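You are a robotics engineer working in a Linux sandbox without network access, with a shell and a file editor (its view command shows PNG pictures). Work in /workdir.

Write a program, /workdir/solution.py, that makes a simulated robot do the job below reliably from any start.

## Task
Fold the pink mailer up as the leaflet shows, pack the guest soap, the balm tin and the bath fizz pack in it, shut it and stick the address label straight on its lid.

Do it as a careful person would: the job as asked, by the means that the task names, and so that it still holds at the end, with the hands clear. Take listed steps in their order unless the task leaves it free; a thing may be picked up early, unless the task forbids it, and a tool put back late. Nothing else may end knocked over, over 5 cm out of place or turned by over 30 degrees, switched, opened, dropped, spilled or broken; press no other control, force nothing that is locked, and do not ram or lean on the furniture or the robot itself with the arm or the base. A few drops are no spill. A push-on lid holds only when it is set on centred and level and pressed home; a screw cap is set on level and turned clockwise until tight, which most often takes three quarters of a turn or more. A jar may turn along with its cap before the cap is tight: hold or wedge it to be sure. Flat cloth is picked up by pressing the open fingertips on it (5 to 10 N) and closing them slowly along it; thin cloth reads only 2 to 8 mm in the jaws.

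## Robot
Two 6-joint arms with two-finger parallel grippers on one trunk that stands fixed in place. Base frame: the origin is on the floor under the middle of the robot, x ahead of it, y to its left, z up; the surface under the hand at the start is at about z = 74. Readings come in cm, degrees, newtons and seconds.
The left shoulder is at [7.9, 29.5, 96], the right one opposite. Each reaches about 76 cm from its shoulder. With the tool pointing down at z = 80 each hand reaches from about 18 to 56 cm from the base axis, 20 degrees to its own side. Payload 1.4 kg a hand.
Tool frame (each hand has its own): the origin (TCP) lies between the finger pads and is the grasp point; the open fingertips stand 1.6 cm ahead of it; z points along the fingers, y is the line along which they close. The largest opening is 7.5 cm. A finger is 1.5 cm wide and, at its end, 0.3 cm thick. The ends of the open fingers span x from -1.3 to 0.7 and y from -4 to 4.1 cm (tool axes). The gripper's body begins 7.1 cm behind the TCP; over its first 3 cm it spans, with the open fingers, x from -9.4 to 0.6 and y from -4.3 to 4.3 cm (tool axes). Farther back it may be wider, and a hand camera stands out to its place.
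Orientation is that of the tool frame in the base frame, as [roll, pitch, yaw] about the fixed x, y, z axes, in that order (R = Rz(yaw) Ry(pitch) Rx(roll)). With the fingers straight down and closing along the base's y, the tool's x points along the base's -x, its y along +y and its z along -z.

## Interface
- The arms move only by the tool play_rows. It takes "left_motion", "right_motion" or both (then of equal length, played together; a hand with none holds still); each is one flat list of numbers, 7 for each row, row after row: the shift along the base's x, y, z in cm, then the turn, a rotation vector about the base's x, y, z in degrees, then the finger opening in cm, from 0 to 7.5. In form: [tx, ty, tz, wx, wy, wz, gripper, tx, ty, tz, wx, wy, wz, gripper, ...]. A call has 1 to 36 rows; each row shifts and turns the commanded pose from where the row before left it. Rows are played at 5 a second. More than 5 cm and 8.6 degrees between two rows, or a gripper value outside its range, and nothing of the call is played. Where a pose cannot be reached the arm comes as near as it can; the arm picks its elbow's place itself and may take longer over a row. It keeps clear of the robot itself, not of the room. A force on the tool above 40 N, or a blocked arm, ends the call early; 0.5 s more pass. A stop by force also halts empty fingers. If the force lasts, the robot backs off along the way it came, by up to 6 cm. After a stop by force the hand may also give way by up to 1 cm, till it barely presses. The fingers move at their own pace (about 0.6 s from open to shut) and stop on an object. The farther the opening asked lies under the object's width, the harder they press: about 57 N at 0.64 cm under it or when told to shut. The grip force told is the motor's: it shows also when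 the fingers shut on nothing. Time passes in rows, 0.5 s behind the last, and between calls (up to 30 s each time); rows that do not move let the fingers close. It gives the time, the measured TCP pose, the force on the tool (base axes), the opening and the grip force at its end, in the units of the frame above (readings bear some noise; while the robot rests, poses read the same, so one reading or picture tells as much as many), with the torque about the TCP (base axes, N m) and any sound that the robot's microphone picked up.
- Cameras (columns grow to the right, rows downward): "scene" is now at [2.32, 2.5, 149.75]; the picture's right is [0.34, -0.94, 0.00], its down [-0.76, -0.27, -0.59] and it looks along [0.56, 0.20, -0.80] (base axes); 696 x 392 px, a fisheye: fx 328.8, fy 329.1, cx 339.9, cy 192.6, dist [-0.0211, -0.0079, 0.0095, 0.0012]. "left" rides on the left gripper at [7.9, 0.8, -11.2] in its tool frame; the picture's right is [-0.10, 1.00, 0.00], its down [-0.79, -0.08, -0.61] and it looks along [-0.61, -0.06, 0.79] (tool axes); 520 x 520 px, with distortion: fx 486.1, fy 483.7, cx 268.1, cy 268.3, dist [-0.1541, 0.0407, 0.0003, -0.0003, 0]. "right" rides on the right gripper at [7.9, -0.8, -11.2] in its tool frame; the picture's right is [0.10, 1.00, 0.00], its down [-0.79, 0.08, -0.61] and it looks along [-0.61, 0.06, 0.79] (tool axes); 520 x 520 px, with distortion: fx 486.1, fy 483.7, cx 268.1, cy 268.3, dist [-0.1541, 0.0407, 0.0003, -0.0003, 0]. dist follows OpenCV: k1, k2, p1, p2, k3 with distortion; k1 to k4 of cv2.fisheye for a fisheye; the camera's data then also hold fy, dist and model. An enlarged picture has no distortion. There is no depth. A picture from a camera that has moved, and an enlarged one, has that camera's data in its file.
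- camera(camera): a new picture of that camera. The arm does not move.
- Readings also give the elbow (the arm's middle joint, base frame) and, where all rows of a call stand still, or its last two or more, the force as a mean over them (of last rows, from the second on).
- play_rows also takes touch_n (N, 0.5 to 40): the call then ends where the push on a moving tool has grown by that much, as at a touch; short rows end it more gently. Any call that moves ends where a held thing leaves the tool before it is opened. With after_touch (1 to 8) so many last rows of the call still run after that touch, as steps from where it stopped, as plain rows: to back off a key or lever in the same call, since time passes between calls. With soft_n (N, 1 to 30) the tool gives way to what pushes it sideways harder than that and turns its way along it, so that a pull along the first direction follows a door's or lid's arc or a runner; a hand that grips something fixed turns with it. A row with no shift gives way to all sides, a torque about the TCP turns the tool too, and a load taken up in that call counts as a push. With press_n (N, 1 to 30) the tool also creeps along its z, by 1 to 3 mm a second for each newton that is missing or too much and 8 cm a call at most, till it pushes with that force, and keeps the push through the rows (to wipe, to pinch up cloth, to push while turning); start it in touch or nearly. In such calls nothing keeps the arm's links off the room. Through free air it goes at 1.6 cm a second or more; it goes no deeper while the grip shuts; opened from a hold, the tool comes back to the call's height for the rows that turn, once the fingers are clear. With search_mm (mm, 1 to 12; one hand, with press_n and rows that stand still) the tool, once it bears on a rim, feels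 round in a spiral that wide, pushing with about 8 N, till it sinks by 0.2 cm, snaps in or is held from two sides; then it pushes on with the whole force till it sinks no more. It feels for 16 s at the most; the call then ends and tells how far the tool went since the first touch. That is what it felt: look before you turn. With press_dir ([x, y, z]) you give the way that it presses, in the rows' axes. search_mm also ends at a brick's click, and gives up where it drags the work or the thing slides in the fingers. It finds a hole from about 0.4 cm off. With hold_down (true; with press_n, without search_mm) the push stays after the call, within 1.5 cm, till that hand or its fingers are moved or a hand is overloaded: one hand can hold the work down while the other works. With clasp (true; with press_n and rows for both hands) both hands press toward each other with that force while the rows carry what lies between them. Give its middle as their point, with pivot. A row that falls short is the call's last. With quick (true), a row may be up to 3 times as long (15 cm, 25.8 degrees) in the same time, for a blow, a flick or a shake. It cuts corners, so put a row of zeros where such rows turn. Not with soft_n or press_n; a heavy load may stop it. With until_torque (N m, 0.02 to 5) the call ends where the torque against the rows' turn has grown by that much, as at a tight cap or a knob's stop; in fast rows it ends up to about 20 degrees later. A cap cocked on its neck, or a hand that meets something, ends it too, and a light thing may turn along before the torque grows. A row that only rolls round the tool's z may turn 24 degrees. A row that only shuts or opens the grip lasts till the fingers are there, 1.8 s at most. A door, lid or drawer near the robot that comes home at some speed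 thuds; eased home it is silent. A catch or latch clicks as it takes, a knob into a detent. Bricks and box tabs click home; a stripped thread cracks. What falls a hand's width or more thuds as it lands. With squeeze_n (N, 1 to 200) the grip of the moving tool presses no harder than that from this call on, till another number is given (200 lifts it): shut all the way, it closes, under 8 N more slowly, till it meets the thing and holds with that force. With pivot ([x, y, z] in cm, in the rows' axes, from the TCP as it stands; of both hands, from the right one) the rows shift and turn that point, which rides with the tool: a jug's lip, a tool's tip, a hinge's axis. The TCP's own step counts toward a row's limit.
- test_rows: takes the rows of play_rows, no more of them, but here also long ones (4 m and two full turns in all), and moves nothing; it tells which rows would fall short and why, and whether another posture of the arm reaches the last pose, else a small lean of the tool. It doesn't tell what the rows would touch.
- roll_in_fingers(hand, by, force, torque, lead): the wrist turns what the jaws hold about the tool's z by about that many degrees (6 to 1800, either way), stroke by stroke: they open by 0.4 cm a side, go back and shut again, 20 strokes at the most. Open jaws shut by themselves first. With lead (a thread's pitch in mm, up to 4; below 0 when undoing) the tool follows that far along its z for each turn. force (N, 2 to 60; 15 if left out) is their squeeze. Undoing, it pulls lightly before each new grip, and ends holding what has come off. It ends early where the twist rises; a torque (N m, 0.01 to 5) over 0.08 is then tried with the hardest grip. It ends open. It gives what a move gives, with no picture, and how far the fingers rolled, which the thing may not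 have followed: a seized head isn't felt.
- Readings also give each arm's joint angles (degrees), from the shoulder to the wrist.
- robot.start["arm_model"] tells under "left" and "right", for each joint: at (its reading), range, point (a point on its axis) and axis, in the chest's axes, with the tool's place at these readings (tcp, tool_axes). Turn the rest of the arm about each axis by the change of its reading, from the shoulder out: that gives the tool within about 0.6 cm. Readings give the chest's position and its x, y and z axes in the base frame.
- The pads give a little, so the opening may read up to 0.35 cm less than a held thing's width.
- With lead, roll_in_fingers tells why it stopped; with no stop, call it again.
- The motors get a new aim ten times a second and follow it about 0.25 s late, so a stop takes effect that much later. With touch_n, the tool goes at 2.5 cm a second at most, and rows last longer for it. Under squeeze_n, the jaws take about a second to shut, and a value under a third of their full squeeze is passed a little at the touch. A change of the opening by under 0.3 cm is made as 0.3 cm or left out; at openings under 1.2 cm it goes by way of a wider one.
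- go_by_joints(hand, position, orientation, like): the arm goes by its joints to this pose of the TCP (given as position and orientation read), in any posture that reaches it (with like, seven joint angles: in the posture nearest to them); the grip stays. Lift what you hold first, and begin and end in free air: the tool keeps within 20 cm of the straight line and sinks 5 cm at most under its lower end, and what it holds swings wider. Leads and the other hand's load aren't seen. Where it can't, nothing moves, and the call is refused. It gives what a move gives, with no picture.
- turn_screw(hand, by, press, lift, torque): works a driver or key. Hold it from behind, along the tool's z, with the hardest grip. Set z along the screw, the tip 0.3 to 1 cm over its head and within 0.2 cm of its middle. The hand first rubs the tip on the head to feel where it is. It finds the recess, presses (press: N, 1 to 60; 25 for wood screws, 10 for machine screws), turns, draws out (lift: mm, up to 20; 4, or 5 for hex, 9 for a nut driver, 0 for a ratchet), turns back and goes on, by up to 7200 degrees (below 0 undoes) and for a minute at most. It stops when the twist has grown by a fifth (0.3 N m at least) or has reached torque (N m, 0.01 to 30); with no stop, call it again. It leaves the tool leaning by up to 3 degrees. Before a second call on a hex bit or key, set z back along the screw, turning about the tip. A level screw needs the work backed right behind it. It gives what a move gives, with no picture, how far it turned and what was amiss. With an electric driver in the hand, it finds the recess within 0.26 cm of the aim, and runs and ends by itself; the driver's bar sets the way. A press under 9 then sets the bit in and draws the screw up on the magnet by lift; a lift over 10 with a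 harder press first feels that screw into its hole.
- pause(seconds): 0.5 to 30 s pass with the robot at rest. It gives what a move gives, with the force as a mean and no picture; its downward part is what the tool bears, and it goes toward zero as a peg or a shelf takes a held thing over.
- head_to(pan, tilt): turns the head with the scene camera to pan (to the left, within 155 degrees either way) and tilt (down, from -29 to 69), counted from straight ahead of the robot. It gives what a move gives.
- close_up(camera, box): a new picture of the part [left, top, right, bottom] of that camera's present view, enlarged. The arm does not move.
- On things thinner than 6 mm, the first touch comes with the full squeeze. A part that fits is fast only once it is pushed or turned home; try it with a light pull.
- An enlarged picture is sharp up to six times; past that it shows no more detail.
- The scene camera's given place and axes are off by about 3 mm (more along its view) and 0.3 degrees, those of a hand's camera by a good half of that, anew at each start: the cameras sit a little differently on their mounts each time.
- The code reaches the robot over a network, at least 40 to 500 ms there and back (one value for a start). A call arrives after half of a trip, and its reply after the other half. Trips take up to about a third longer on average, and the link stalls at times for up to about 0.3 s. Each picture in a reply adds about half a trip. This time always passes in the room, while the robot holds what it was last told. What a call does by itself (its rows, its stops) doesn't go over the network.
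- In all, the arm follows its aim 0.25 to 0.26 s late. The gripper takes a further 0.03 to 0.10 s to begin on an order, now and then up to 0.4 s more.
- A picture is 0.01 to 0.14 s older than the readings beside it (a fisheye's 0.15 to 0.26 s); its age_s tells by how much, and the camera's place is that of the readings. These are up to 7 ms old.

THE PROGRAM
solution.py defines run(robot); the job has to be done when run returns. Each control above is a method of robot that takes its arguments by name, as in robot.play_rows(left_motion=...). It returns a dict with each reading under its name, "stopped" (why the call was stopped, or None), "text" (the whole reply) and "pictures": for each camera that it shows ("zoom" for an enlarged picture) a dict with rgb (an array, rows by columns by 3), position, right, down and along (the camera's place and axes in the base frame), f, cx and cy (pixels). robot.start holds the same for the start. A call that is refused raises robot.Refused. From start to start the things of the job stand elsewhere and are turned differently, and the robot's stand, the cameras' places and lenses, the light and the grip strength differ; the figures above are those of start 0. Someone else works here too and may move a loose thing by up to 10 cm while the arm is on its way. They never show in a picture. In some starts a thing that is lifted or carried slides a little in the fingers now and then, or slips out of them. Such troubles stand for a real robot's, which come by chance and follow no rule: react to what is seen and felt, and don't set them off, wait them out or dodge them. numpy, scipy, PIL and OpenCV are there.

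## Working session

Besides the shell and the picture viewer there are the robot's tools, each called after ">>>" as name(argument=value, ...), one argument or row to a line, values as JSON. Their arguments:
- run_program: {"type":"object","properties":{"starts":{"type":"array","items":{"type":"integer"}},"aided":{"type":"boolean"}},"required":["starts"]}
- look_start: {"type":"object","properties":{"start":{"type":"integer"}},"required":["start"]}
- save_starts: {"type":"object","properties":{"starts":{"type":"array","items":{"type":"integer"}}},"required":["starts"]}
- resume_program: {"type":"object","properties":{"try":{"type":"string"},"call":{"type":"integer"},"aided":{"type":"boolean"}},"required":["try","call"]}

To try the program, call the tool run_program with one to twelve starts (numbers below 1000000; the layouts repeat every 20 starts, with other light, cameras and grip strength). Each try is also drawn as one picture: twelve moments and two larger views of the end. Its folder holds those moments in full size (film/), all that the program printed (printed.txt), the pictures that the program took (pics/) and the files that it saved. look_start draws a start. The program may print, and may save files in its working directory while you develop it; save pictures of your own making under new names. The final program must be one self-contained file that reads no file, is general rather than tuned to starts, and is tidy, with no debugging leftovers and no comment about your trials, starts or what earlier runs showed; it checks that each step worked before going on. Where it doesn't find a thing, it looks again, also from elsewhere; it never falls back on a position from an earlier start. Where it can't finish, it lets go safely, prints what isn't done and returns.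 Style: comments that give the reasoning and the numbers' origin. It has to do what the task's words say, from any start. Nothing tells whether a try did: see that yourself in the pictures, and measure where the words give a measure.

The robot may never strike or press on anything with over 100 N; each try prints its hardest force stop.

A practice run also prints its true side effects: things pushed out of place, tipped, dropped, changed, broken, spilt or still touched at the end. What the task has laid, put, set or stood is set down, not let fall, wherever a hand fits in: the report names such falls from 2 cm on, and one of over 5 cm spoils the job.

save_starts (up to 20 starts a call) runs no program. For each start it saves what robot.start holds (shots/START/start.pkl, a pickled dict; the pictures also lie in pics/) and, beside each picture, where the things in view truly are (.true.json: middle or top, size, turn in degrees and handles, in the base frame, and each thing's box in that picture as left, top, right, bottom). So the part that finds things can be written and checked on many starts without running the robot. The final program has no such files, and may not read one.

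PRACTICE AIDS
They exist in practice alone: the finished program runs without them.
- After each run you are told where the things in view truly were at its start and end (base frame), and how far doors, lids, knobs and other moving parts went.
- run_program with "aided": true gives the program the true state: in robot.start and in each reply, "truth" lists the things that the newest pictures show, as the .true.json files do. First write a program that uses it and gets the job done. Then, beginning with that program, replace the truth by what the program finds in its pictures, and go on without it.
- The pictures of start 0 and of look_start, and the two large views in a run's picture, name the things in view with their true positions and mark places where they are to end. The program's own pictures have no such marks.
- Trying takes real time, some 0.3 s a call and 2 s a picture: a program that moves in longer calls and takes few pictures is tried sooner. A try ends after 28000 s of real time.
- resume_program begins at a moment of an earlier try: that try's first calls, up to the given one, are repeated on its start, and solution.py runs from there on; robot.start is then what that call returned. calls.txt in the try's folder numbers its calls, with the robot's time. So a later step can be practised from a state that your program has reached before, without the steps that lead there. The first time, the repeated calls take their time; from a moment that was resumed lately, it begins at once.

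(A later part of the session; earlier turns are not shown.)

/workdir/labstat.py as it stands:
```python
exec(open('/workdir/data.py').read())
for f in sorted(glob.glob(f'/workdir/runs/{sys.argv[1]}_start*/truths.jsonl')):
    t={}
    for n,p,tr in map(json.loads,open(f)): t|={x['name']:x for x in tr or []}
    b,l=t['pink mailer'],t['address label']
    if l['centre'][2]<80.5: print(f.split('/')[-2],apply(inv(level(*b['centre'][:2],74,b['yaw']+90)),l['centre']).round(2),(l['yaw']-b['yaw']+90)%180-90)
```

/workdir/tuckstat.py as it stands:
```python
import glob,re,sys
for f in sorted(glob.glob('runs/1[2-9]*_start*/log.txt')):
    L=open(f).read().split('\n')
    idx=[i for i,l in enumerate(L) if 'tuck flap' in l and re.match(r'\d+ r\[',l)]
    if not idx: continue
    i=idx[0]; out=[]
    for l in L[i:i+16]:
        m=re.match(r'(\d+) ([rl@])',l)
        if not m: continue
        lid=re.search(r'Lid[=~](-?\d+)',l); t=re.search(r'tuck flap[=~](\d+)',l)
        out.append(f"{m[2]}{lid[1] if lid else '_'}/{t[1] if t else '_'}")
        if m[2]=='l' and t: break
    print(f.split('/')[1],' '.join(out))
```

>>> run_program(
  starts=[96,63,237,208,209,210,211,212,213,214,215,219],
  aided=true,
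)

```text
start 96: the program ran to its end; ended at 960 s after 402 calls; force stops 0; side effects: none; picture: runs/151_start96/film.png
truly, at the start (base frame, cm): pink mailer middle [28.2, -8.1, 74.1], turned -84.0 degrees; guest soap middle [35.2, 32.8, 75.9], turned -104.0 degrees; pink mailer inside top [28.6, -8.0, 74.3], turned -84.0 degrees; balm tin middle [42.7, 30.9, 75.8], turned -104.0 degrees; bath fizz pack middle [50.3, 28.9, 76.0], turned -104.0 degrees; address label middle [28.2, -41.9, 81.5], turned -64.0 degrees; pink mailer back wall middle [36.5, -7.2, 74.1], turned to -0.0 degrees (shut 90.0, open 0.0); pink mailer right outer wall middle [29.5, -19.5, 74.1], turned to -0.0 degrees (shut 90.0, open 0.0); pink mailer right back ear middle [37.6, -18.1, 74.1], turned to 0.0 degrees (shut 90.0, open 0.0); pink mailer right wall top middle [29.9, -22.5, 74.1], turned to 0.0 degrees (shut 90.0, open 0.0); pink mailer front wall middle [20.0, -9.0, 74.1], turned to 0.0 degrees (shut 90.0, open 0.0); pink mailer right front ear middle [21.3, -19.9, 74.1], turned to -0.0 degrees (shut 90.0, open 0.0); pink mailer right inner wall middle [30.2, -25.4, 74.1], turned to 0.0 degrees (shut 90.0, open 0.0); pink mailer lid middle [44.6, -6.2, 74.1], turned to -0.0 degrees (shut 90.0, open 0.0); pink mailer left outer wall middle [26.9, 3.3, 74.1], turned to -0.0 degrees (shut 90.0, open 0.0); pink mailer right lid wing middle [45.8, -15.8, 74.1], turned to 0.0 degrees (shut 90.0, open 0.0)
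truly, at the end (base frame, cm): pink mailer middle [46.7, 3.2, 74.1], turned -89.0 degrees; address label middle [46.5, 1.2, 79.4], turned -90.0 degrees; label feeder middle [31.6, -40.2, 77.7], turned -64.0 degrees; pink mailer left front ear middle [43.3, 11.7, 76.7], turned to 89.5 degrees (shut 90.0, open 0.0); pink mailer left wall top middle [46.5, 11.8, 79.5], turned to 82.7 degrees (shut 90.0, open 0.0); pink mailer left outer wall middle [46.5, 12.1, 76.8], turned to 89.5 degrees (shut 90.0, open 0.0)
truly, parts that move: pink mailer back wall turns from 90 (shut) to 0 (open) degrees: -0 at the start, -0 to 91.4 on the way, 91.3 at the end; pink mailer right outer wall turns from 90 (shut) to 0 (open) degrees: -0 at the start, -0.8 to 90.5 on the way, 89.5 at the end; pink mailer right back ear turns from 90 (shut) to 0 (open) degrees: 0 at the start, 0 to 168.3 on the way, 89.5 at the end; pink mailer right wall top turns from 90 (shut) to 0 (open) degrees: 0 at the start, -0.1 to 99.4 on the way, 81 at the end; pink mailer front wall turns from 90 (shut) to 0 (open) degrees: 0 at the start, 0 to 145.9 on the way, 89.1 at the end; pink mailer right front ear turns from 90 (shut) to 0 (open) degrees: -0 at the start, -26.8 to 171.5 on the way, 89.5 at the end; pink mailer right inner wall turns from 90 (shut) to 0 (open) degrees: 0 at the start, 0 to 103 on the way, 98.2 at the end; pink mailer lid turns from 90 (shut) to 0 (open) degrees: -0 at the start, -5 to 91.1 on the way, 91.1 at the end

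start 63: the program ran to its end; ended at 945 s after 413 calls; force stops 0; side effects: none; picture: runs/151_start63/film.png
truly, at the start (base frame, cm): pink mailer middle [40.3, 3.2, 74.1], turned -57.0 degrees; guest soap middle [41.5, 27.7, 75.9], turned -25.0 degrees; pink mailer inside top [40.7, 3.4, 74.3], turned -57.0 degrees; balm tin middle [44.8, 34.8, 75.8], turned -25.0 degrees; bath fizz pack middle [48.1, 41.9, 76.0], turned -25.0 degrees; pink mailer front wall middle [33.4, -1.3, 74.1], turned to 0.0 degrees (shut 90.0, open 0.0); pink mailer left front ear middle [27.5, 7.9, 74.1], turned to -0.0 degrees (shut 90.0, open 0.0); pink mailer right front ear middle [39.5, -10.5, 74.1], turned to -0.0 degrees (shut 90.0, open 0.0); pink mailer left inner wall middle [30.8, 17.8, 74.1], turned to 0.0 degrees (shut 90.0, open 0.0); pink mailer left wall top middle [32.4, 15.3, 74.1], turned to 0.0 degrees (shut 90.0, open 0.0); pink mailer left outer wall middle [34.0, 12.8, 74.1], turned to -0.0 degrees (shut 90.0, open 0.0); pink mailer right outer wall middle [46.7, -6.4, 74.1], turned to -0.0 degrees (shut 90.0, open 0.0); pink mailer right wall top middle [48.3, -8.9, 74.1], turned to 0.0 degrees (shut 90.0, open 0.0); pink mailer left back ear middle [41.2, 16.8, 74.1], turned to 0.0 degrees (shut 90.0, open 0.0); pink mailer right inner wall middle [49.9, -11.4, 74.1], turned to 0.0 degrees (shut 90.0, open 0.0); pink mailer back wall middle [47.3, 7.8, 74.1], turned to -0.0 degrees (shut 90.0, open 0.0)
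truly, at the end (base frame, cm): pink mailer middle [48.1, 2.5, 74.1], turned -89.0 degrees; address label middle [47.8, 0.4, 79.4], turned -90.0 degrees; label feeder middle [43.7, -41.1, 77.7], turned -69.0 degrees; pink mailer left front ear middle [44.8, 11.0, 76.7], turned to 89.5 degrees (shut 90.0, open 0.0)
truly, parts that move: pink mailer front wall turns from 90 (shut) to 0 (open) degrees: 0 at the start, 0 to 145 on the way, 89.3 at the end; pink mailer left front ear turns from 90 (shut) to 0 (open) degrees: -0 at the start, -22.5 to 170.4 on the way, 89.5 at the end; pink mailer right front ear turns from 90 (shut) to 0 (open) degrees: -0 at the start, -24.4 to 170.5 on the way, 89.5 at the end; pink mailer left inner wall turns from 90 (shut) to 0 (open) degrees: 0 at the start, 0 to 102.6 on the way, 96.5 at the end; pink mailer left wall top turns from 90 (shut) to 0 (open) degrees: 0 at the start, 0 to 99.3 on the way, 82.7 at the end; pink mailer left outer wall turns from 90 (shut) to 0 (open) degrees: -0 at the start, -1.5 to 90.5 on the way, 89.5 at the end; pink mailer right outer wall turns from 90 (shut) to 0 (open) degrees: -0 at the start, -1.3 to 90.5 on the way, 89.5 at the end; pink mailer right wall top turns from 90 (shut) to 0 (open) degrees: 0 at the start, -0.6 to 99.5 on the way, 81.4 at the end

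start 237: the program ran to its end; ended at 868 s after 383 calls; force stops 0; side effects: none; picture: runs/151_start237/film.png
truly, at the start (base frame, cm): pink mailer middle [35.5, -3.0, 74.1], turned -102.0 degrees; guest soap middle [37.2, 29.3, 75.9], turned -81.0 degrees; pink mailer inside top [35.8, -3.1, 74.3], turned -102.0 degrees; balm tin middle [44.9, 30.6, 75.8], turned -81.0 degrees; bath fizz pack middle [52.6, 31.9, 76.0], turned -81.0 degrees; address label middle [41.2, -44.2, 81.5], turned -120.0 degrees; pink mailer right outer wall middle [33.1, -14.3, 74.1], turned to -0.0 degrees (shut 90.0, open 0.0); pink mailer right front ear middle [25.2, -12.1, 74.1], turned to -0.0 degrees (shut 90.0, open 0.0); pink mailer front wall middle [27.4, -1.3, 74.1], turned to 0.0 degrees (shut 90.0, open 0.0); pink mailer right wall top middle [32.5, -17.2, 74.1], turned to 0.0 degrees (shut 90.0, open 0.0); pink mailer right back ear middle [41.2, -15.4, 74.1], turned to 0.0 degrees (shut 90.0, open 0.0); pink mailer back wall middle [43.6, -4.7, 74.1], turned to -0.0 degrees (shut 90.0, open 0.0); pink mailer right inner wall middle [31.9, -20.1, 74.1], turned to 0.0 degrees (shut 90.0, open 0.0); pink mailer left inner wall middle [39.0, 14.0, 74.1], turned to 0.0 degrees (shut 90.0, open 0.0); pink mailer left wall top middle [38.4, 11.2, 74.1], turned to 0.0 degrees (shut 90.0, open 0.0); pink mailer left front ear middle [29.7, 9.4, 74.1], turned to -0.0 degrees (shut 90.0, open 0.0)
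truly, at the end (base frame, cm): pink mailer middle [47.5, 3.3, 74.1], turned -89.0 degrees; address label middle [47.3, 1.4, 79.5], turned -91.0 degrees; label feeder middle [44.5, -46.1, 77.7], turned -120.0 degrees; pink mailer left front ear middle [44.2, 11.8, 76.7], turned to 89.5 degrees (shut 90.0, open 0.0); pink mailer left wall top middle [47.4, 11.8, 79.5], turned to 81.2 degrees (shut 90.0, open 0.0)
truly, parts that move: pink mailer right outer wall turns from 90 (shut) to 0 (open) degrees: -0 at the start, -1.4 to 90.4 on the way, 89.5 at the end; pink mailer right front ear turns from 90 (shut) to 0 (open) degrees: -0 at the start, -44.9 to 169.4 on the way, 89.5 at the end; pink mailer front wall turns from 90 (shut) to 0 (open) degrees: 0 at the start, 0 to 150.9 on the way, 89.1 at the end; pink mailer right wall top turns from 90 (shut) to 0 (open) degrees: 0 at the start, -0.3 to 98.2 on the way, 81.8 at the end; pink mailer right back ear turns from 90 (shut) to 0 (open) degrees: 0 at the start, 0 to 170 on the way, 89.5 at the end; pink mailer back wall turns from 90 (shut) to 0 (open) degrees: -0 at the start, -0 to 91.4 on the way, 91.4 at the end; pink mailer right inner wall turns from 90 (shut) to 0 (open) degrees: 0 at the start, -0.1 to 103 on the way, 97.3 at the end; pink mailer left inner wall turns from 90 (shut) to 0 (open) degrees: 0 at the start, -0.6 to 99.9 on the way, 97.9 at the end

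start 208: the program ran to its end; ended at 960 s after 413 calls; force stops 0; side effects: none; picture: runs/151_start208/film.png
truly, at the start (base frame, cm): pink mailer middle [39.9, 10.6, 74.1], turned -79.0 degrees; guest soap middle [46.0, 48.1, 75.9], turned 107.0 degrees; pink mailer inside top [40.3, 10.7, 74.3], turned -79.0 degrees; balm tin middle [38.5, 45.9, 75.8], turned 106.0 degrees; bath fizz pack middle [31.0, 43.7, 76.0], turned 107.0 degrees; address label middle [37.1, -31.7, 81.5], turned -55.0 degrees; label feeder middle [40.2, -29.5, 77.7], turned -55.0 degrees; pink mailer left inner wall middle [36.7, 27.7, 74.1], turned to 0.0 degrees (shut 90.0, open 0.0); pink mailer left wall top middle [37.3, 24.9, 74.1], turned to 0.0 degrees (shut 90.0, open 0.0); pink mailer left front ear middle [29.9, 19.9, 74.1], turned to -0.0 degrees (shut 90.0, open 0.0); gift board middle [38.5, 45.9, 74.4], turned 107.0 degrees; pink mailer left outer wall middle [37.8, 21.9, 74.1], turned to -0.0 degrees (shut 90.0, open 0.0); pink mailer left back ear middle [45.9, 22.9, 74.1], turned to 0.0 degrees (shut 90.0, open 0.0); pink mailer front wall middle [31.8, 9.1, 74.1], turned to 0.0 degrees (shut 90.0, open 0.0); pink mailer left lid wing middle [54.4, 23.1, 74.1], turned to 0.0 degrees (shut 90.0, open 0.0); pink mailer right inner wall middle [43.2, -6.5, 74.1], turned to 0.0 degrees (shut 90.0, open 0.0)
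truly, at the end (base frame, cm): pink mailer middle [46.9, 3.1, 74.1], turned -89.0 degrees; address label middle [46.5, 0.9, 79.4], turned -89.0 degrees; label feeder middle [40.2, -29.5, 77.7], turned -55.0 degrees; pink mailer left front ear middle [43.5, 11.6, 76.7], turned to 89.5 degrees (shut 90.0, open 0.0); pink mailer left wall top middle [46.7, 11.6, 79.5], turned to 82.3 degrees (shut 90.0, open 0.0)
truly, parts that move: pink mailer left inner wall turns from 90 (shut) to 0 (open) degrees: 0 at the start, 0 to 99.4 on the way, 96.9 at the end; pink mailer left wall top turns from 90 (shut) to 0 (open) degrees: 0 at the start, -0.1 to 99.3 on the way, 82.3 at the end; pink mailer left front ear turns from 90 (shut) to 0 (open) degrees: -0 at the start, -38.7 to 169.4 on the way, 89.5 at the end; pink mailer left outer wall turns from 90 (shut) to 0 (open) degrees: -0 at the start, -0.1 to 90.5 on the way, 89.5 at the end; pink mailer left back ear turns from 90 (shut) to 0 (open) degrees: 0 at the start, 0 to 169 on the way, 89.5 at the end; pink mailer front wall turns from 90 (shut) to 0 (open) degrees: 0 at the start, 0 to 149.3 on the way, 89.2 at the end; pink mailer left lid wing turns from 90 (shut) to 0 (open) degrees: 0 at the start, 0 to 145.4 on the way, 88.8 at the end; pink mailer right inner wall turns from 90 (shut) to 0 (open) degrees: 0 at the start, 0 to 106.6 on the way, 95.1 at the end

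start 209: the program ran to its end; ended at 924 s after 407 calls; force stops 0; side effects: none; picture: runs/151_start209/film.png
truly, at the start (base frame, cm): pink mailer middle [37.9, -1.9, 74.1], turned -98.0 degrees; guest soap middle [55.3, 22.2, 75.9], turned 57.0 degrees; pink mailer inside top [38.3, -2.0, 74.3], turned -98.0 degrees; balm tin middle [48.7, 26.4, 75.8], turned 57.0 degrees; bath fizz pack middle [42.2, 30.6, 76.0], turned 57.0 degrees; pink mailer right front ear middle [28.3, -11.6, 74.1], turned to -0.0 degrees (shut 90.0, open 0.0); pink mailer right outer wall middle [36.3, -13.3, 74.1], turned to -0.0 degrees (shut 90.0, open 0.0); pink mailer right wall top middle [35.9, -16.2, 74.1], turned to 0.0 degrees (shut 90.0, open 0.0); pink mailer front wall middle [29.7, -0.8, 74.1], turned to 0.0 degrees (shut 90.0, open 0.0); pink mailer right inner wall middle [35.5, -19.2, 74.1], turned to 0.0 degrees (shut 90.0, open 0.0); pink mailer right back ear middle [44.5, -13.9, 74.1], turned to 0.0 degrees (shut 90.0, open 0.0); pink mailer back wall middle [46.1, -3.0, 74.1], turned to -0.0 degrees (shut 90.0, open 0.0); pink mailer left front ear middle [31.3, 10.1, 74.1], turned to -0.0 degrees (shut 90.0, open 0.0); pink mailer left outer wall middle [39.5, 9.5, 74.1], turned to -0.0 degrees (shut 90.0, open 0.0); pink mailer right lid wing middle [53.0, -13.7, 74.1], turned to 0.0 degrees (shut 90.0, open 0.0); pink mailer lid middle [54.2, -4.2, 74.1], turned to -0.0 degrees (shut 90.0, open 0.0)
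truly, at the end (base frame, cm): pink mailer middle [47.6, 3.8, 74.1], turned -90.0 degrees; address label middle [47.6, 1.6, 79.5], turned -91.0 degrees; label feeder middle [38.7, -45.7, 77.7], turned -62.0 degrees; gift board middle [48.7, 26.4, 74.4], turned 57.0 degrees; pink mailer left front ear middle [44.3, 12.3, 76.7], turned to 89.5 degrees (shut 90.0, open 0.0)
truly, parts that move: pink mailer right front ear turns from 90 (shut) to 0 (open) degrees: -0 at the start, -27.9 to 164.7 on the way, 89.5 at the end; pink mailer right outer wall turns from 90 (shut) to 0 (open) degrees: -0 at the start, -0.9 to 90.5 on the way, 89.5 at the end; pink mailer right wall top turns from 90 (shut) to 0 (open) degrees: 0 at the start, -0.1 to 99.5 on the way, 83.2 at the end; pink mailer front wall turns from 90 (shut) to 0 (open) degrees: 0 at the start, 0 to 146.7 on the way, 89.2 at the end; pink mailer right inner wall turns from 90 (shut) to 0 (open) degrees: 0 at the start, 0 to 103.1 on the way, 96 at the end; pink mailer right back ear turns from 90 (shut) to 0 (open) degrees: 0 at the start, 0 to 172 on the way, 89.5 at the end; pink mailer back wall turns from 90 (shut) to 0 (open) degrees: -0 at the start, -0 to 91.3 on the way, 91.2 at the end; pink mailer left front ear turns from 90 (shut) to 0 (open) degrees: -0 at the start, -24 to 171.6 on the way, 89.5 at the end

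start 210: the program ran to its end; ended at 935 s after 402 calls; force stops 0; side effects: none; picture: runs/151_start210/film.png
truly, at the start (base frame, cm): pink mailer middle [33.3, 0.8, 74.1], turned -117.0 degrees; guest soap middle [58.3, 33.1, 75.9], turned 93.0 degrees; pink mailer inside top [33.6, 0.6, 74.3], turned -117.0 degrees; balm tin middle [50.5, 32.8, 75.8], turned 93.0 degrees; bath fizz pack middle [42.7, 32.5, 76.0], turned 93.0 degrees; address label middle [38.2, -34.5, 81.5], turned -54.0 degrees; pink mailer right outer wall middle [28.1, -9.5, 74.1], turned to -0.0 degrees (shut 90.0, open 0.0); pink mailer right wall top middle [26.8, -12.2, 74.1], turned to 0.0 degrees (shut 90.0, open 0.0); pink mailer right front ear middle [21.0, -5.3, 74.1], turned to -0.0 degrees (shut 90.0, open 0.0); pink mailer right inner wall middle [25.4, -14.8, 74.1], turned to 0.0 degrees (shut 90.0, open 0.0); pink mailer right back ear middle [35.6, -12.7, 74.1], turned to 0.0 degrees (shut 90.0, open 0.0); pink mailer front wall middle [25.9, 4.5, 74.1], turned to 0.0 degrees (shut 90.0, open 0.0); pink mailer back wall middle [40.7, -3.0, 74.1], turned to -0.0 degrees (shut 90.0, open 0.0); pink mailer left front ear middle [30.9, 14.2, 74.1], turned to -0.0 degrees (shut 90.0, open 0.0); pink mailer left inner wall middle [41.1, 16.3, 74.1], turned to 0.0 degrees (shut 90.0, open 0.0); pink mailer left wall top middle [39.8, 13.7, 74.1], turned to 0.0 degrees (shut 90.0, open 0.0)
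truly, at the end (base frame, cm): pink mailer middle [47.3, 3.7, 74.1], turned -89.0 degrees; address label middle [47.1, 1.1, 79.4], turned -90.0 degrees; label feeder middle [41.2, -32.2, 77.7], turned -54.0 degrees; pink mailer left front ear middle [43.9, 12.1, 76.7], turned to 89.5 degrees (shut 90.0, open 0.0); pink mailer left wall top middle [47.1, 12.2, 79.5], turned to 82.5 degrees (shut 90.0, open 0.0)
truly, parts that move: pink mailer right outer wall turns from 90 (shut) to 0 (open) degrees: -0 at the start, -1.2 to 90.5 on the way, 89.5 at the end; pink mailer right wall top turns from 90 (shut) to 0 (open) degrees: 0 at the start, -0.4 to 99.4 on the way, 81.5 at the end; pink mailer right front ear turns from 90 (shut) to 0 (open) degrees: -0 at the start, -27.4 to 171.5 on the way, 89.5 at the end; pink mailer right inner wall turns from 90 (shut) to 0 (open) degrees: 0 at the start, -0.3 to 103.7 on the way, 97.7 at the end; pink mailer right back ear turns from 90 (shut) to 0 (open) degrees: 0 at the start, 0 to 171.4 on the way, 89.5 at the end; pink mailer front wall turns from 90 (shut) to 0 (open) degrees: 0 at the start, 0 to 146.1 on the way, 89.2 at the end; pink mailer back wall turns from 90 (shut) to 0 (open) degrees: -0 at the start, -0 to 91.3 on the way, 91.3 at the end; pink mailer left front ear turns from 90 (shut) to 0 (open) degrees: -0 at the start, -27.4 to 169.8 on the way, 89.5 at the end

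start 211: the program ran to its end; ended at 766 s after 374 calls; force stops 0; side effects: none; picture: runs/151_start211/film.png
truly, at the start (base frame, cm): pink mailer middle [33.3, 1.5, 74.1], turned -95.0 degrees; guest soap middle [45.3, 34.4, 75.9], turned -127.0 degrees; pink mailer inside top [33.7, 1.5, 74.3], turned -95.0 degrees; balm tin middle [51.6, 29.7, 75.8], turned -127.0 degrees; bath fizz pack middle [57.8, 25.0, 76.0], turned -127.0 degrees; pink mailer right front ear middle [24.2, -8.7, 74.1], turned to -0.0 degrees (shut 90.0, open 0.0); pink mailer right outer wall middle [32.3, -9.9, 74.1], turned to -0.0 degrees (shut 90.0, open 0.0); pink mailer front wall middle [25.1, 2.3, 74.1], turned to -0.0 degrees (shut 90.0, open 0.0); pink mailer right wall top middle [32.1, -12.9, 74.1], turned to 0.0 degrees (shut 90.0, open 0.0); pink mailer right inner wall middle [31.8, -15.8, 74.1], turned to 0.0 degrees (shut 90.0, open 0.0); pink mailer right back ear middle [40.5, -10.1, 74.1], turned to 0.0 degrees (shut 90.0, open 0.0); pink mailer back wall middle [41.6, 0.8, 74.1], turned to -0.0 degrees (shut 90.0, open 0.0); pink mailer left front ear middle [26.2, 13.2, 74.1], turned to -0.0 degrees (shut 90.0, open 0.0); pink mailer left outer wall middle [34.3, 13.0, 74.1], turned to -0.0 degrees (shut 90.0, open 0.0); pink mailer left wall top middle [34.6, 16.0, 74.1], turned to 0.0 degrees (shut 90.0, open 0.0); pink mailer right lid wing middle [49.0, -9.5, 74.1], turned to 0.0 degrees (shut 90.0, open 0.0)
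truly, at the end (base frame, cm): pink mailer middle [47.9, 3.0, 74.1], turned -88.0 degrees; address label middle [47.8, 1.0, 79.4], turned -87.0 degrees; label feeder middle [54.5, -42.2, 77.7], turned -78.0 degrees; pink mailer left front ear middle [44.4, 11.4, 76.7], turned to 89.5 degrees (shut 90.0, open 0.0); pink mailer left wall top middle [47.6, 11.6, 79.5], turned to 80.5 degrees (shut 90.0, open 0.0)
truly, parts that move: pink mailer right front ear turns from 90 (shut) to 0 (open) degrees: -0 at the start, -27.7 to 167.4 on the way, 89.5 at the end; pink mailer right outer wall turns from 90 (shut) to 0 (open) degrees: -0 at the start, -1.5 to 90.5 on the way, 89.5 at the end; pink mailer front wall turns from 90 (shut) to 0 (open) degrees: -0 at the start, -0 to 146.2 on the way, 89.2 at the end; pink mailer right wall top turns from 90 (shut) to 0 (open) degrees: 0 at the start, -0.5 to 98.7 on the way, 81.9 at the end; pink mailer right inner wall turns from 90 (shut) to 0 (open) degrees: 0 at the start, -0.3 to 99.1 on the way, 97.3 at the end; pink mailer right back ear turns from 90 (shut) to 0 (open) degrees: 0 at the start, 0 to 167.8 on the way, 89.5 at the end; pink mailer back wall turns from 90 (shut) to 0 (open) degrees: -0 at the start, -0 to 91.4 on the way, 91.3 at the end; pink mailer left front ear turns from 90 (shut) to 0 (open) degrees: -0 at the start, -27.7 to 170.4 on the way, 89.5 at the end

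start 212: the program ran to its end; ended at 861 s after 393 calls; force stops 0; side effects: none; picture: runs/151_start212/film.png
truly, at the start (base frame, cm): pink mailer middle [28.5, 4.5, 74.1], turned -94.0 degrees; guest soap middle [41.2, 49.1, 75.9], turned 137.0 degrees; pink mailer inside top [28.9, 4.5, 74.3], turned -94.0 degrees; balm tin middle [35.9, 43.3, 75.8], turned 137.0 degrees; bath fizz pack middle [30.7, 37.6, 76.0], turned 137.0 degrees; address label middle [32.2, -29.0, 81.5], turned -70.0 degrees; pink mailer right outer wall middle [27.8, -7.0, 74.1], turned to -0.0 degrees (shut 90.0, open 0.0); pink mailer front wall middle [20.3, 5.0, 74.1], turned to 0.0 degrees (shut 90.0, open 0.0); pink mailer left inner wall middle [29.7, 21.9, 74.1], turned to 0.0 degrees (shut 90.0, open 0.0); pink mailer right front ear middle [19.7, -5.9, 74.1], turned to -0.0 degrees (shut 90.0, open 0.0); pink mailer right wall top middle [27.6, -10.0, 74.1], turned to 0.0 degrees (shut 90.0, open 0.0); pink mailer back wall middle [36.8, 4.0, 74.1], turned to -0.0 degrees (shut 90.0, open 0.0); pink mailer left wall top middle [29.5, 19.0, 74.1], turned to 0.0 degrees (shut 90.0, open 0.0); pink mailer right back ear middle [36.0, -7.0, 74.1], turned to 0.0 degrees (shut 90.0, open 0.0); pink mailer right inner wall middle [27.4, -12.9, 74.1], turned to 0.0 degrees (shut 90.0, open 0.0); pink mailer left outer wall middle [29.3, 16.0, 74.1], turned to -0.0 degrees (shut 90.0, open 0.0)
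truly, at the end (base frame, cm): pink mailer middle [47.9, 3.2, 74.1], turned -89.0 degrees; address label middle [47.8, 1.2, 79.4], turned -90.0 degrees; label feeder middle [35.8, -27.7, 77.7], turned -70.0 degrees; pink mailer left front ear middle [44.6, 11.7, 76.7], turned to 89.5 degrees (shut 90.0, open 0.0); mailer leaflet middle [66.9, 38.1, 87.3], turned -91.0 degrees; pink mailer left wall top middle [47.8, 11.7, 79.5], turned to 81.2 degrees (shut 90.0, open 0.0)
truly, parts that move: pink mailer right outer wall turns from 90 (shut) to 0 (open) degrees: -0 at the start, -1 to 90.5 on the way, 89.5 at the end; pink mailer front wall turns from 90 (shut) to 0 (open) degrees: 0 at the start, 0 to 145 on the way, 89.3 at the end; pink mailer left inner wall turns from 90 (shut) to 0 (open) degrees: 0 at the start, -0.9 to 110.2 on the way, 97.9 at the end; pink mailer right front ear turns from 90 (shut) to 0 (open) degrees: -0 at the start, -22.5 to 171.7 on the way, 89.5 at the end; pink mailer right wall top turns from 90 (shut) to 0 (open) degrees: 0 at the start, -0.2 to 99.4 on the way, 82.5 at the end; pink mailer back wall turns from 90 (shut) to 0 (open) degrees: -0 at the start, -0 to 91.4 on the way, 91.2 at the end; pink mailer left wall top turns from 90 (shut) to 0 (open) degrees: 0 at the start, -1 to 98.2 on the way, 81.2 at the end; pink mailer right back ear turns from 90 (shut) to 0 (open) degrees: 0 at the start, 0 to 168.5 on the way, 89.5 at the end

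start 213: the program ran to its end; ended at 884 s after 409 calls; force stops 0; side effects: none; picture: runs/151_start213/film.png
truly, at the start (base frame, cm): pink mailer middle [45.2, -1.7, 74.1], turned -135.0 degrees; guest soap middle [36.7, 27.8, 75.9], turned -78.0 degrees; pink mailer inside top [45.5, -2.0, 74.3], turned -135.0 degrees; balm tin middle [44.3, 29.5, 75.8], turned -78.0 degrees; bath fizz pack middle [51.9, 31.2, 76.0], turned -78.0 degrees; address label middle [44.4, -39.2, 81.5], turned -105.0 degrees; pink mailer right wall top middle [35.0, -12.0, 74.1], turned to 0.0 degrees (shut 90.0, open 0.0); pink mailer right inner wall middle [32.9, -14.0, 74.1], turned to 0.0 degrees (shut 90.0, open 0.0); pink mailer right outer wall middle [37.1, -9.9, 74.1], turned to -0.0 degrees (shut 90.0, open 0.0); pink mailer right front ear middle [31.7, -3.7, 74.1], turned to -0.0 degrees (shut 90.0, open 0.0); pink mailer right back ear middle [43.3, -15.2, 74.1], turned to 0.0 degrees (shut 90.0, open 0.0); gift board middle [44.3, 29.5, 74.4], turned -78.0 degrees; pink mailer left front ear middle [47.2, 11.8, 74.1], turned to -0.0 degrees (shut 90.0, open 0.0); pink mailer front wall middle [39.3, 4.1, 74.1], turned to 0.0 degrees (shut 90.0, open 0.0); pink mailer back wall middle [51.1, -7.6, 74.1], turned to -0.0 degrees (shut 90.0, open 0.0); pink mailer right lid wing middle [50.1, -20.2, 74.1], turned to 0.0 degrees (shut 90.0, open 0.0)
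truly, at the end (base frame, cm): pink mailer middle [47.5, 3.4, 74.1], turned -88.0 degrees; address label middle [47.6, 1.2, 79.4], turned -88.0 degrees; label feeder middle [48.1, -40.2, 77.7], turned -105.0 degrees; pink mailer left front ear middle [43.9, 11.8, 76.7], turned to 89.5 degrees (shut 90.0, open 0.0); pink mailer left wall top middle [47.2, 11.9, 79.5], turned to 83.0 degrees (shut 90.0, open 0.0)
truly, parts that move: pink mailer right wall top turns from 90 (shut) to 0 (open) degrees: 0 at the start, -0.1 to 98.8 on the way, 81.9 at the end; pink mailer right inner wall turns from 90 (shut) to 0 (open) degrees: 0 at the start, 0 to 100.8 on the way, 97.2 at the end; pink mailer right outer wall turns from 90 (shut) to 0 (open) degrees: -0 at the start, -0.1 to 90.5 on the way, 89.5 at the end; pink mailer right front ear turns from 90 (shut) to 0 (open) degrees: -0 at the start, -32.6 to 167.4 on the way, 89.5 at the end; pink mailer right back ear turns from 90 (shut) to 0 (open) degrees: 0 at the start, 0 to 169.9 on the way, 89.5 at the end; pink mailer left front ear turns from 90 (shut) to 0 (open) degrees: -0 at the start, -32.6 to 170.6 on the way, 89.5 at the end; pink mailer front wall turns from 90 (shut) to 0 (open) degrees: 0 at the start, 0 to 147.9 on the way, 89.1 at the end; pink mailer back wall turns from 90 (shut) to 0 (open) degrees: -0 at the start, -0 to 91.4 on the way, 91.3 at the end

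start 214: the program ran to its end; ended at 851 s after 394 calls; force stops 0; side effects: none; picture: runs/151_start214/film.png
truly, at the start (base frame, cm): pink mailer middle [32.1, -3.3, 74.1], turned -94.0 degrees; guest soap middle [59.0, 26.4, 75.9], turned 124.0 degrees; pink mailer inside top [32.5, -3.3, 74.3], turned -94.0 degrees; balm tin middle [52.5, 22.0, 75.8], turned 124.0 degrees; bath fizz pack middle [46.0, 17.6, 76.0], turned 124.0 degrees; address label middle [44.8, -42.7, 81.5], turned -93.0 degrees; pink mailer right outer wall middle [31.2, -14.8, 74.1], turned to -0.0 degrees (shut 90.0, open 0.0); pink mailer right wall top middle [31.0, -17.8, 74.1], turned to 0.0 degrees (shut 90.0, open 0.0); pink mailer right inner wall middle [30.7, -20.7, 74.1], turned to 0.0 degrees (shut 90.0, open 0.0); pink mailer right front ear middle [23.1, -13.6, 74.1], turned to -0.0 degrees (shut 90.0, open 0.0); pink mailer right back ear middle [39.4, -14.9, 74.1], turned to 0.0 degrees (shut 90.0, open 0.0); pink mailer front wall middle [23.9, -2.7, 74.1], turned to 0.0 degrees (shut 90.0, open 0.0); pink mailer back wall middle [40.4, -4.0, 74.1], turned to -0.0 degrees (shut 90.0, open 0.0); pink mailer right lid wing middle [47.9, -14.2, 74.1], turned to 0.0 degrees (shut 90.0, open 0.0); pink mailer lid middle [48.5, -4.6, 74.1], turned to -0.0 degrees (shut 90.0, open 0.0); pink mailer left outer wall middle [33.0, 8.2, 74.1], turned to -0.0 degrees (shut 90.0, open 0.0)
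truly, at the end (base frame, cm): pink mailer middle [47.3, 1.8, 74.1], turned -89.0 degrees; address label middle [47.4, 0.0, 79.4], turned -90.0 degrees; label feeder middle [48.6, -42.8, 77.7], turned -93.0 degrees; gift board middle [52.5, 22.2, 74.4], turned 124.0 degrees
truly, parts that move: pink mailer right outer wall turns from 90 (shut) to 0 (open) degrees: -0 at the start, -0.5 to 90.5 on the way, 89.5 at the end; pink mailer right wall top turns from 90 (shut) to 0 (open) degrees: 0 at the start, -0.1 to 99.5 on the way, 81.8 at the end; pink mailer right inner wall turns from 90 (shut) to 0 (open) degrees: 0 at the start, -0.1 to 101 on the way, 97.3 at the end; pink mailer right front ear turns from 90 (shut) to 0 (open) degrees: -0 at the start, -27.9 to 160.4 on the way, 89.5 at the end; pink mailer right back ear turns from 90 (shut) to 0 (open) degrees: 0 at the start, 0 to 171.6 on the way, 89.5 at the end; pink mailer front wall turns from 90 (shut) to 0 (open) degrees: 0 at the start, 0 to 146.6 on the way, 89.3 at the end; pink mailer back wall turns from 90 (shut) to 0 (open) degrees: -0 at the start, -0 to 91.2 on the way, 91.2 at the end; pink mailer right lid wing turns from 90 (shut) to 0 (open) degrees: 0 at the start, 0 to 150 on the way, 88.8 at the end

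start 215: the program ran to its end; ended at 924 s after 405 calls; force stops 0; side effects: none; picture: runs/151_start215/film.png
truly, at the start (base frame, cm): pink mailer middle [36.5, 9.5, 74.1], turned -104.0 degrees; guest soap middle [56.3, 47.4, 75.9], turned 117.0 degrees; pink mailer inside top [36.9, 9.4, 74.3], turned -104.0 degrees; balm tin middle [49.3, 43.9, 75.8], turned 117.0 degrees; bath fizz pack middle [42.3, 40.4, 76.0], turned 117.0 degrees; address label middle [48.4, -28.3, 81.5], turned -63.0 degrees; pink mailer right front ear middle [25.9, 0.9, 74.1], turned to -0.0 degrees (shut 90.0, open 0.0); pink mailer right wall top middle [32.9, -4.5, 74.1], turned to 0.0 degrees (shut 90.0, open 0.0); pink mailer right outer wall middle [33.7, -1.6, 74.1], turned to -0.0 degrees (shut 90.0, open 0.0); pink mailer right inner wall middle [32.2, -7.3, 74.1], turned to 0.0 degrees (shut 90.0, open 0.0); pink mailer front wall middle [28.5, 11.6, 74.1], turned to 0.0 degrees (shut 90.0, open 0.0); pink mailer right back ear middle [41.7, -3.1, 74.1], turned to 0.0 degrees (shut 90.0, open 0.0); pink mailer back wall middle [44.5, 7.5, 74.1], turned to -0.0 degrees (shut 90.0, open 0.0); pink mailer right lid wing middle [50.2, -3.9, 74.1], turned to 0.0 degrees (shut 90.0, open 0.0); pink mailer left front ear middle [31.2, 22.2, 74.1], turned to -0.0 degrees (shut 90.0, open 0.0); pink mailer left outer wall middle [39.3, 20.7, 74.1], turned to -0.0 degrees (shut 90.0, open 0.0)
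truly, at the end (base frame, cm): pink mailer middle [46.3, 3.6, 74.1], turned -87.0 degrees; address label middle [46.5, 1.3, 79.4], turned -87.0 degrees; label feeder middle [51.8, -26.6, 77.7], turned -63.0 degrees; pink mailer left front ear middle [42.7, 12.0, 76.7], turned to 89.5 degrees (shut 90.0, open 0.0); pink mailer left wall top middle [45.9, 12.2, 79.5], turned to 81.5 degrees (shut 90.0, open 0.0); pink mailer left outer wall middle [45.9, 12.5, 76.8], turned to 89.5 degrees (shut 90.0, open 0.0)
truly, parts that move: pink mailer right front ear turns from 90 (shut) to 0 (open) degrees: -0 at the start, -24.9 to 171.7 on the way, 89.5 at the end; pink mailer right wall top turns from 90 (shut) to 0 (open) degrees: 0 at the start, -0.3 to 99 on the way, 82.2 at the end; pink mailer right outer wall turns from 90 (shut) to 0 (open) degrees: -0 at the start, -1 to 90.5 on the way, 89.5 at the end; pink mailer right inner wall turns from 90 (shut) to 0 (open) degrees: 0 at the start, -0.2 to 104.7 on the way, 97 at the end; pink mailer front wall turns from 90 (shut) to 0 (open) degrees: 0 at the start, 0 to 145.2 on the way, 89.3 at the end; pink mailer right back ear turns from 90 (shut) to 0 (open) degrees: 0 at the start, 0 to 171.6 on the way, 89.5 at the end; pink mailer back wall turns from 90 (shut) to 0 (open) degrees: -0 at the start, -0 to 91.4 on the way, 91.2 at the end; pink mailer right lid wing turns from 90 (shut) to 0 (open) degrees: 0 at the start, 0 to 145.1 on the way, 88.8 at the end

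start 219: the program ran to its end; ended at 900 s after 388 calls; force stops 0; side effects: none; picture: runs/151_start219/film.png
truly, at the start (base frame, cm): pink mailer middle [41.0, -3.0, 74.1], turned -110.0 degrees; guest soap middle [62.7, 36.0, 75.9], turned 119.0 degrees; pink mailer inside top [41.4, -3.2, 74.3], turned -110.0 degrees; balm tin middle [55.9, 32.2, 75.8], turned 119.0 degrees; bath fizz pack middle [49.1, 28.5, 76.0], turned 119.0 degrees; address label middle [44.6, -40.4, 81.5], turned -69.0 degrees; pink mailer right front ear middle [29.6, -10.6, 74.1], turned to -0.0 degrees (shut 90.0, open 0.0); pink mailer right outer wall middle [37.1, -13.9, 74.1], turned to -0.0 degrees (shut 90.0, open 0.0); pink mailer right wall top middle [36.1, -16.7, 74.1], turned to 0.0 degrees (shut 90.0, open 0.0); pink mailer right inner wall middle [35.1, -19.4, 74.1], turned to 0.0 degrees (shut 90.0, open 0.0); pink mailer front wall middle [33.2, -0.2, 74.1], turned to 0.0 degrees (shut 90.0, open 0.0); pink mailer right back ear middle [44.9, -16.1, 74.1], turned to 0.0 degrees (shut 90.0, open 0.0); pink mailer back wall middle [48.8, -5.9, 74.1], turned to -0.0 degrees (shut 90.0, open 0.0); pink mailer left front ear middle [37.0, 10.0, 74.1], turned to -0.0 degrees (shut 90.0, open 0.0); pink mailer left outer wall middle [44.9, 7.8, 74.1], turned to -0.0 degrees (shut 90.0, open 0.0); pink mailer right lid wing middle [53.3, -17.7, 74.1], turned to 0.0 degrees (shut 90.0, open 0.0)
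truly, at the end (base frame, cm): pink mailer middle [47.0, 3.4, 74.1], turned -89.0 degrees; address label middle [47.0, 0.9, 79.4], turned -90.0 degrees; label feeder middle [48.2, -39.0, 77.7], turned -69.0 degrees; pink mailer left front ear middle [43.6, 11.9, 76.7], turned to 89.5 degrees (shut 90.0, open 0.0); pink mailer left wall top middle [46.8, 11.9, 79.5], turned to 80.4 degrees (shut 90.0, open 0.0)
truly, parts that move: pink mailer right front ear turns from 90 (shut) to 0 (open) degrees: -0 at the start, -32.5 to 171.2 on the way, 89.5 at the end; pink mailer right outer wall turns from 90 (shut) to 0 (open) degrees: -0 at the start, -0 to 90.5 on the way, 89.5 at the end; pink mailer right wall top turns from 90 (shut) to 0 (open) degrees: 0 at the start, -0.1 to 98.3 on the way, 81.6 at the end; pink mailer right inner wall turns from 90 (shut) to 0 (open) degrees: 0 at the start, 0 to 100.4 on the way, 97.6 at the end; pink mailer front wall turns from 90 (shut) to 0 (open) degrees: 0 at the start, 0 to 147.9 on the way, 89.3 at the end; pink mailer right back ear turns from 90 (shut) to 0 (open) degrees: 0 at the start, 0 to 167.8 on the way, 89.5 at the end; pink mailer back wall turns from 90 (shut) to 0 (open) degrees: -0 at the start, -0 to 91.4 on the way, 91.2 at the end; pink mailer left front ear turns from 90 (shut) to 0 (open) degrees: -0 at the start, -32.5 to 170.9 on the way, 89.5 at the end
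```

```bash
cd /workdir; cp -r dev dev_bak_151; python3 tuckstat.py | tail -12; python3 labstat.py 151; grep -h Mishap runs/151_*/log.txt; wc -l dev/*.py
```

```text
151_start208 r3/75 r10/76 r_/_ r4/98 r3/104 r4/110 @4/113 l3/130
151_start209 r5/73 r12/70 r_/_ r5/83 r4/94 r4/103 @4/104 l5/125
151_start210 r_/79 r7/76 r_/_ r_/86 r_/99 r_/99 @_/99 l_/124
151_start211 r3/76 r10/73 r10/74 r4/90 r3/103 r4/111 @4/111 l3/129
151_start212 r_/77 r9/75 r_/_ r3/90 r_/104 r3/110 @3/111 l_/131
151_start213 r_/78 r9/76 r_/_ r_/90 r_/102 r_/112 @_/112 l3/131
151_start214 r_/79 r7/78 r_/_ r_/92 r_/109 r_/123 @_/123 l5/114
151_start215 r_/76 r10/77 r10/78 r3/96 r_/111 r3/118 @4/118 l3/136
151_start219 r_/79 r10/81 r_/_ r_/90 r_/100 r_/112 @3/113 l_/130
151_start237 r3/76 r10/74 r_/_ r4/87 r_/101 r3/104 @3/105 l3/128
151_start63 r4/74 r11/69 r_/_ r5/80 r4/94 r3/100 r3/104 @3/104 l5/120
151_start96 r_/79 r8/82 r8/84 r_/101 r_/109 r_/118 @_/118 l_/129
151_start208 [-0.44 -2.19  5.4 ] 0.0
151_start209 [ 0.  -2.2  5.5] -1.0
151_start210 [-0.25 -2.6   5.4 ] -1.0
151_start211 [-0.17 -2.    5.4 ] 1.0
151_start212 [-0.13 -2.    5.4 ] -1.0
151_start213 [ 0.02 -2.2   5.4 ] 0.0
151_start214 [ 0.07 -1.8   5.4 ] -1.0
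151_start215 [ 0.08 -2.31  5.4 ] 0.0
151_start219 [-0.04 -2.5   5.4 ] -1.0
151_start237 [-0.23 -1.9   5.5 ] -2.0
151_start63 [-0.34 -2.09  5.4 ] -1.0
151_start96 [-0.23 -2.    5.4 ] -1.0
   142 dev/a_kin.py
    97 dev/b_model.py
    59 dev/b_shape.py
   323 dev/c_see.py
   389 dev/d_move.py
   130 dev/d_watch.py
   675 dev/e_job.py
    68 dev/exp.py
   425 dev/f_plan.py
    18 dev/g_run.py
    17 dev/kin0.py
    20 dev/lib.py
    48 dev/t1.py
     9 dev/t10.py
    26 dev/t2.py
    16 dev/t3.py
    30 dev/t4.py
    11 dev/t5.py
     6 dev/t6.py
    15 dev/t7.py
    19 dev/t8.py
    17 dev/t9.py
    35 dev/x1.py
   128 dev/z_dev.py
  2723 total
```

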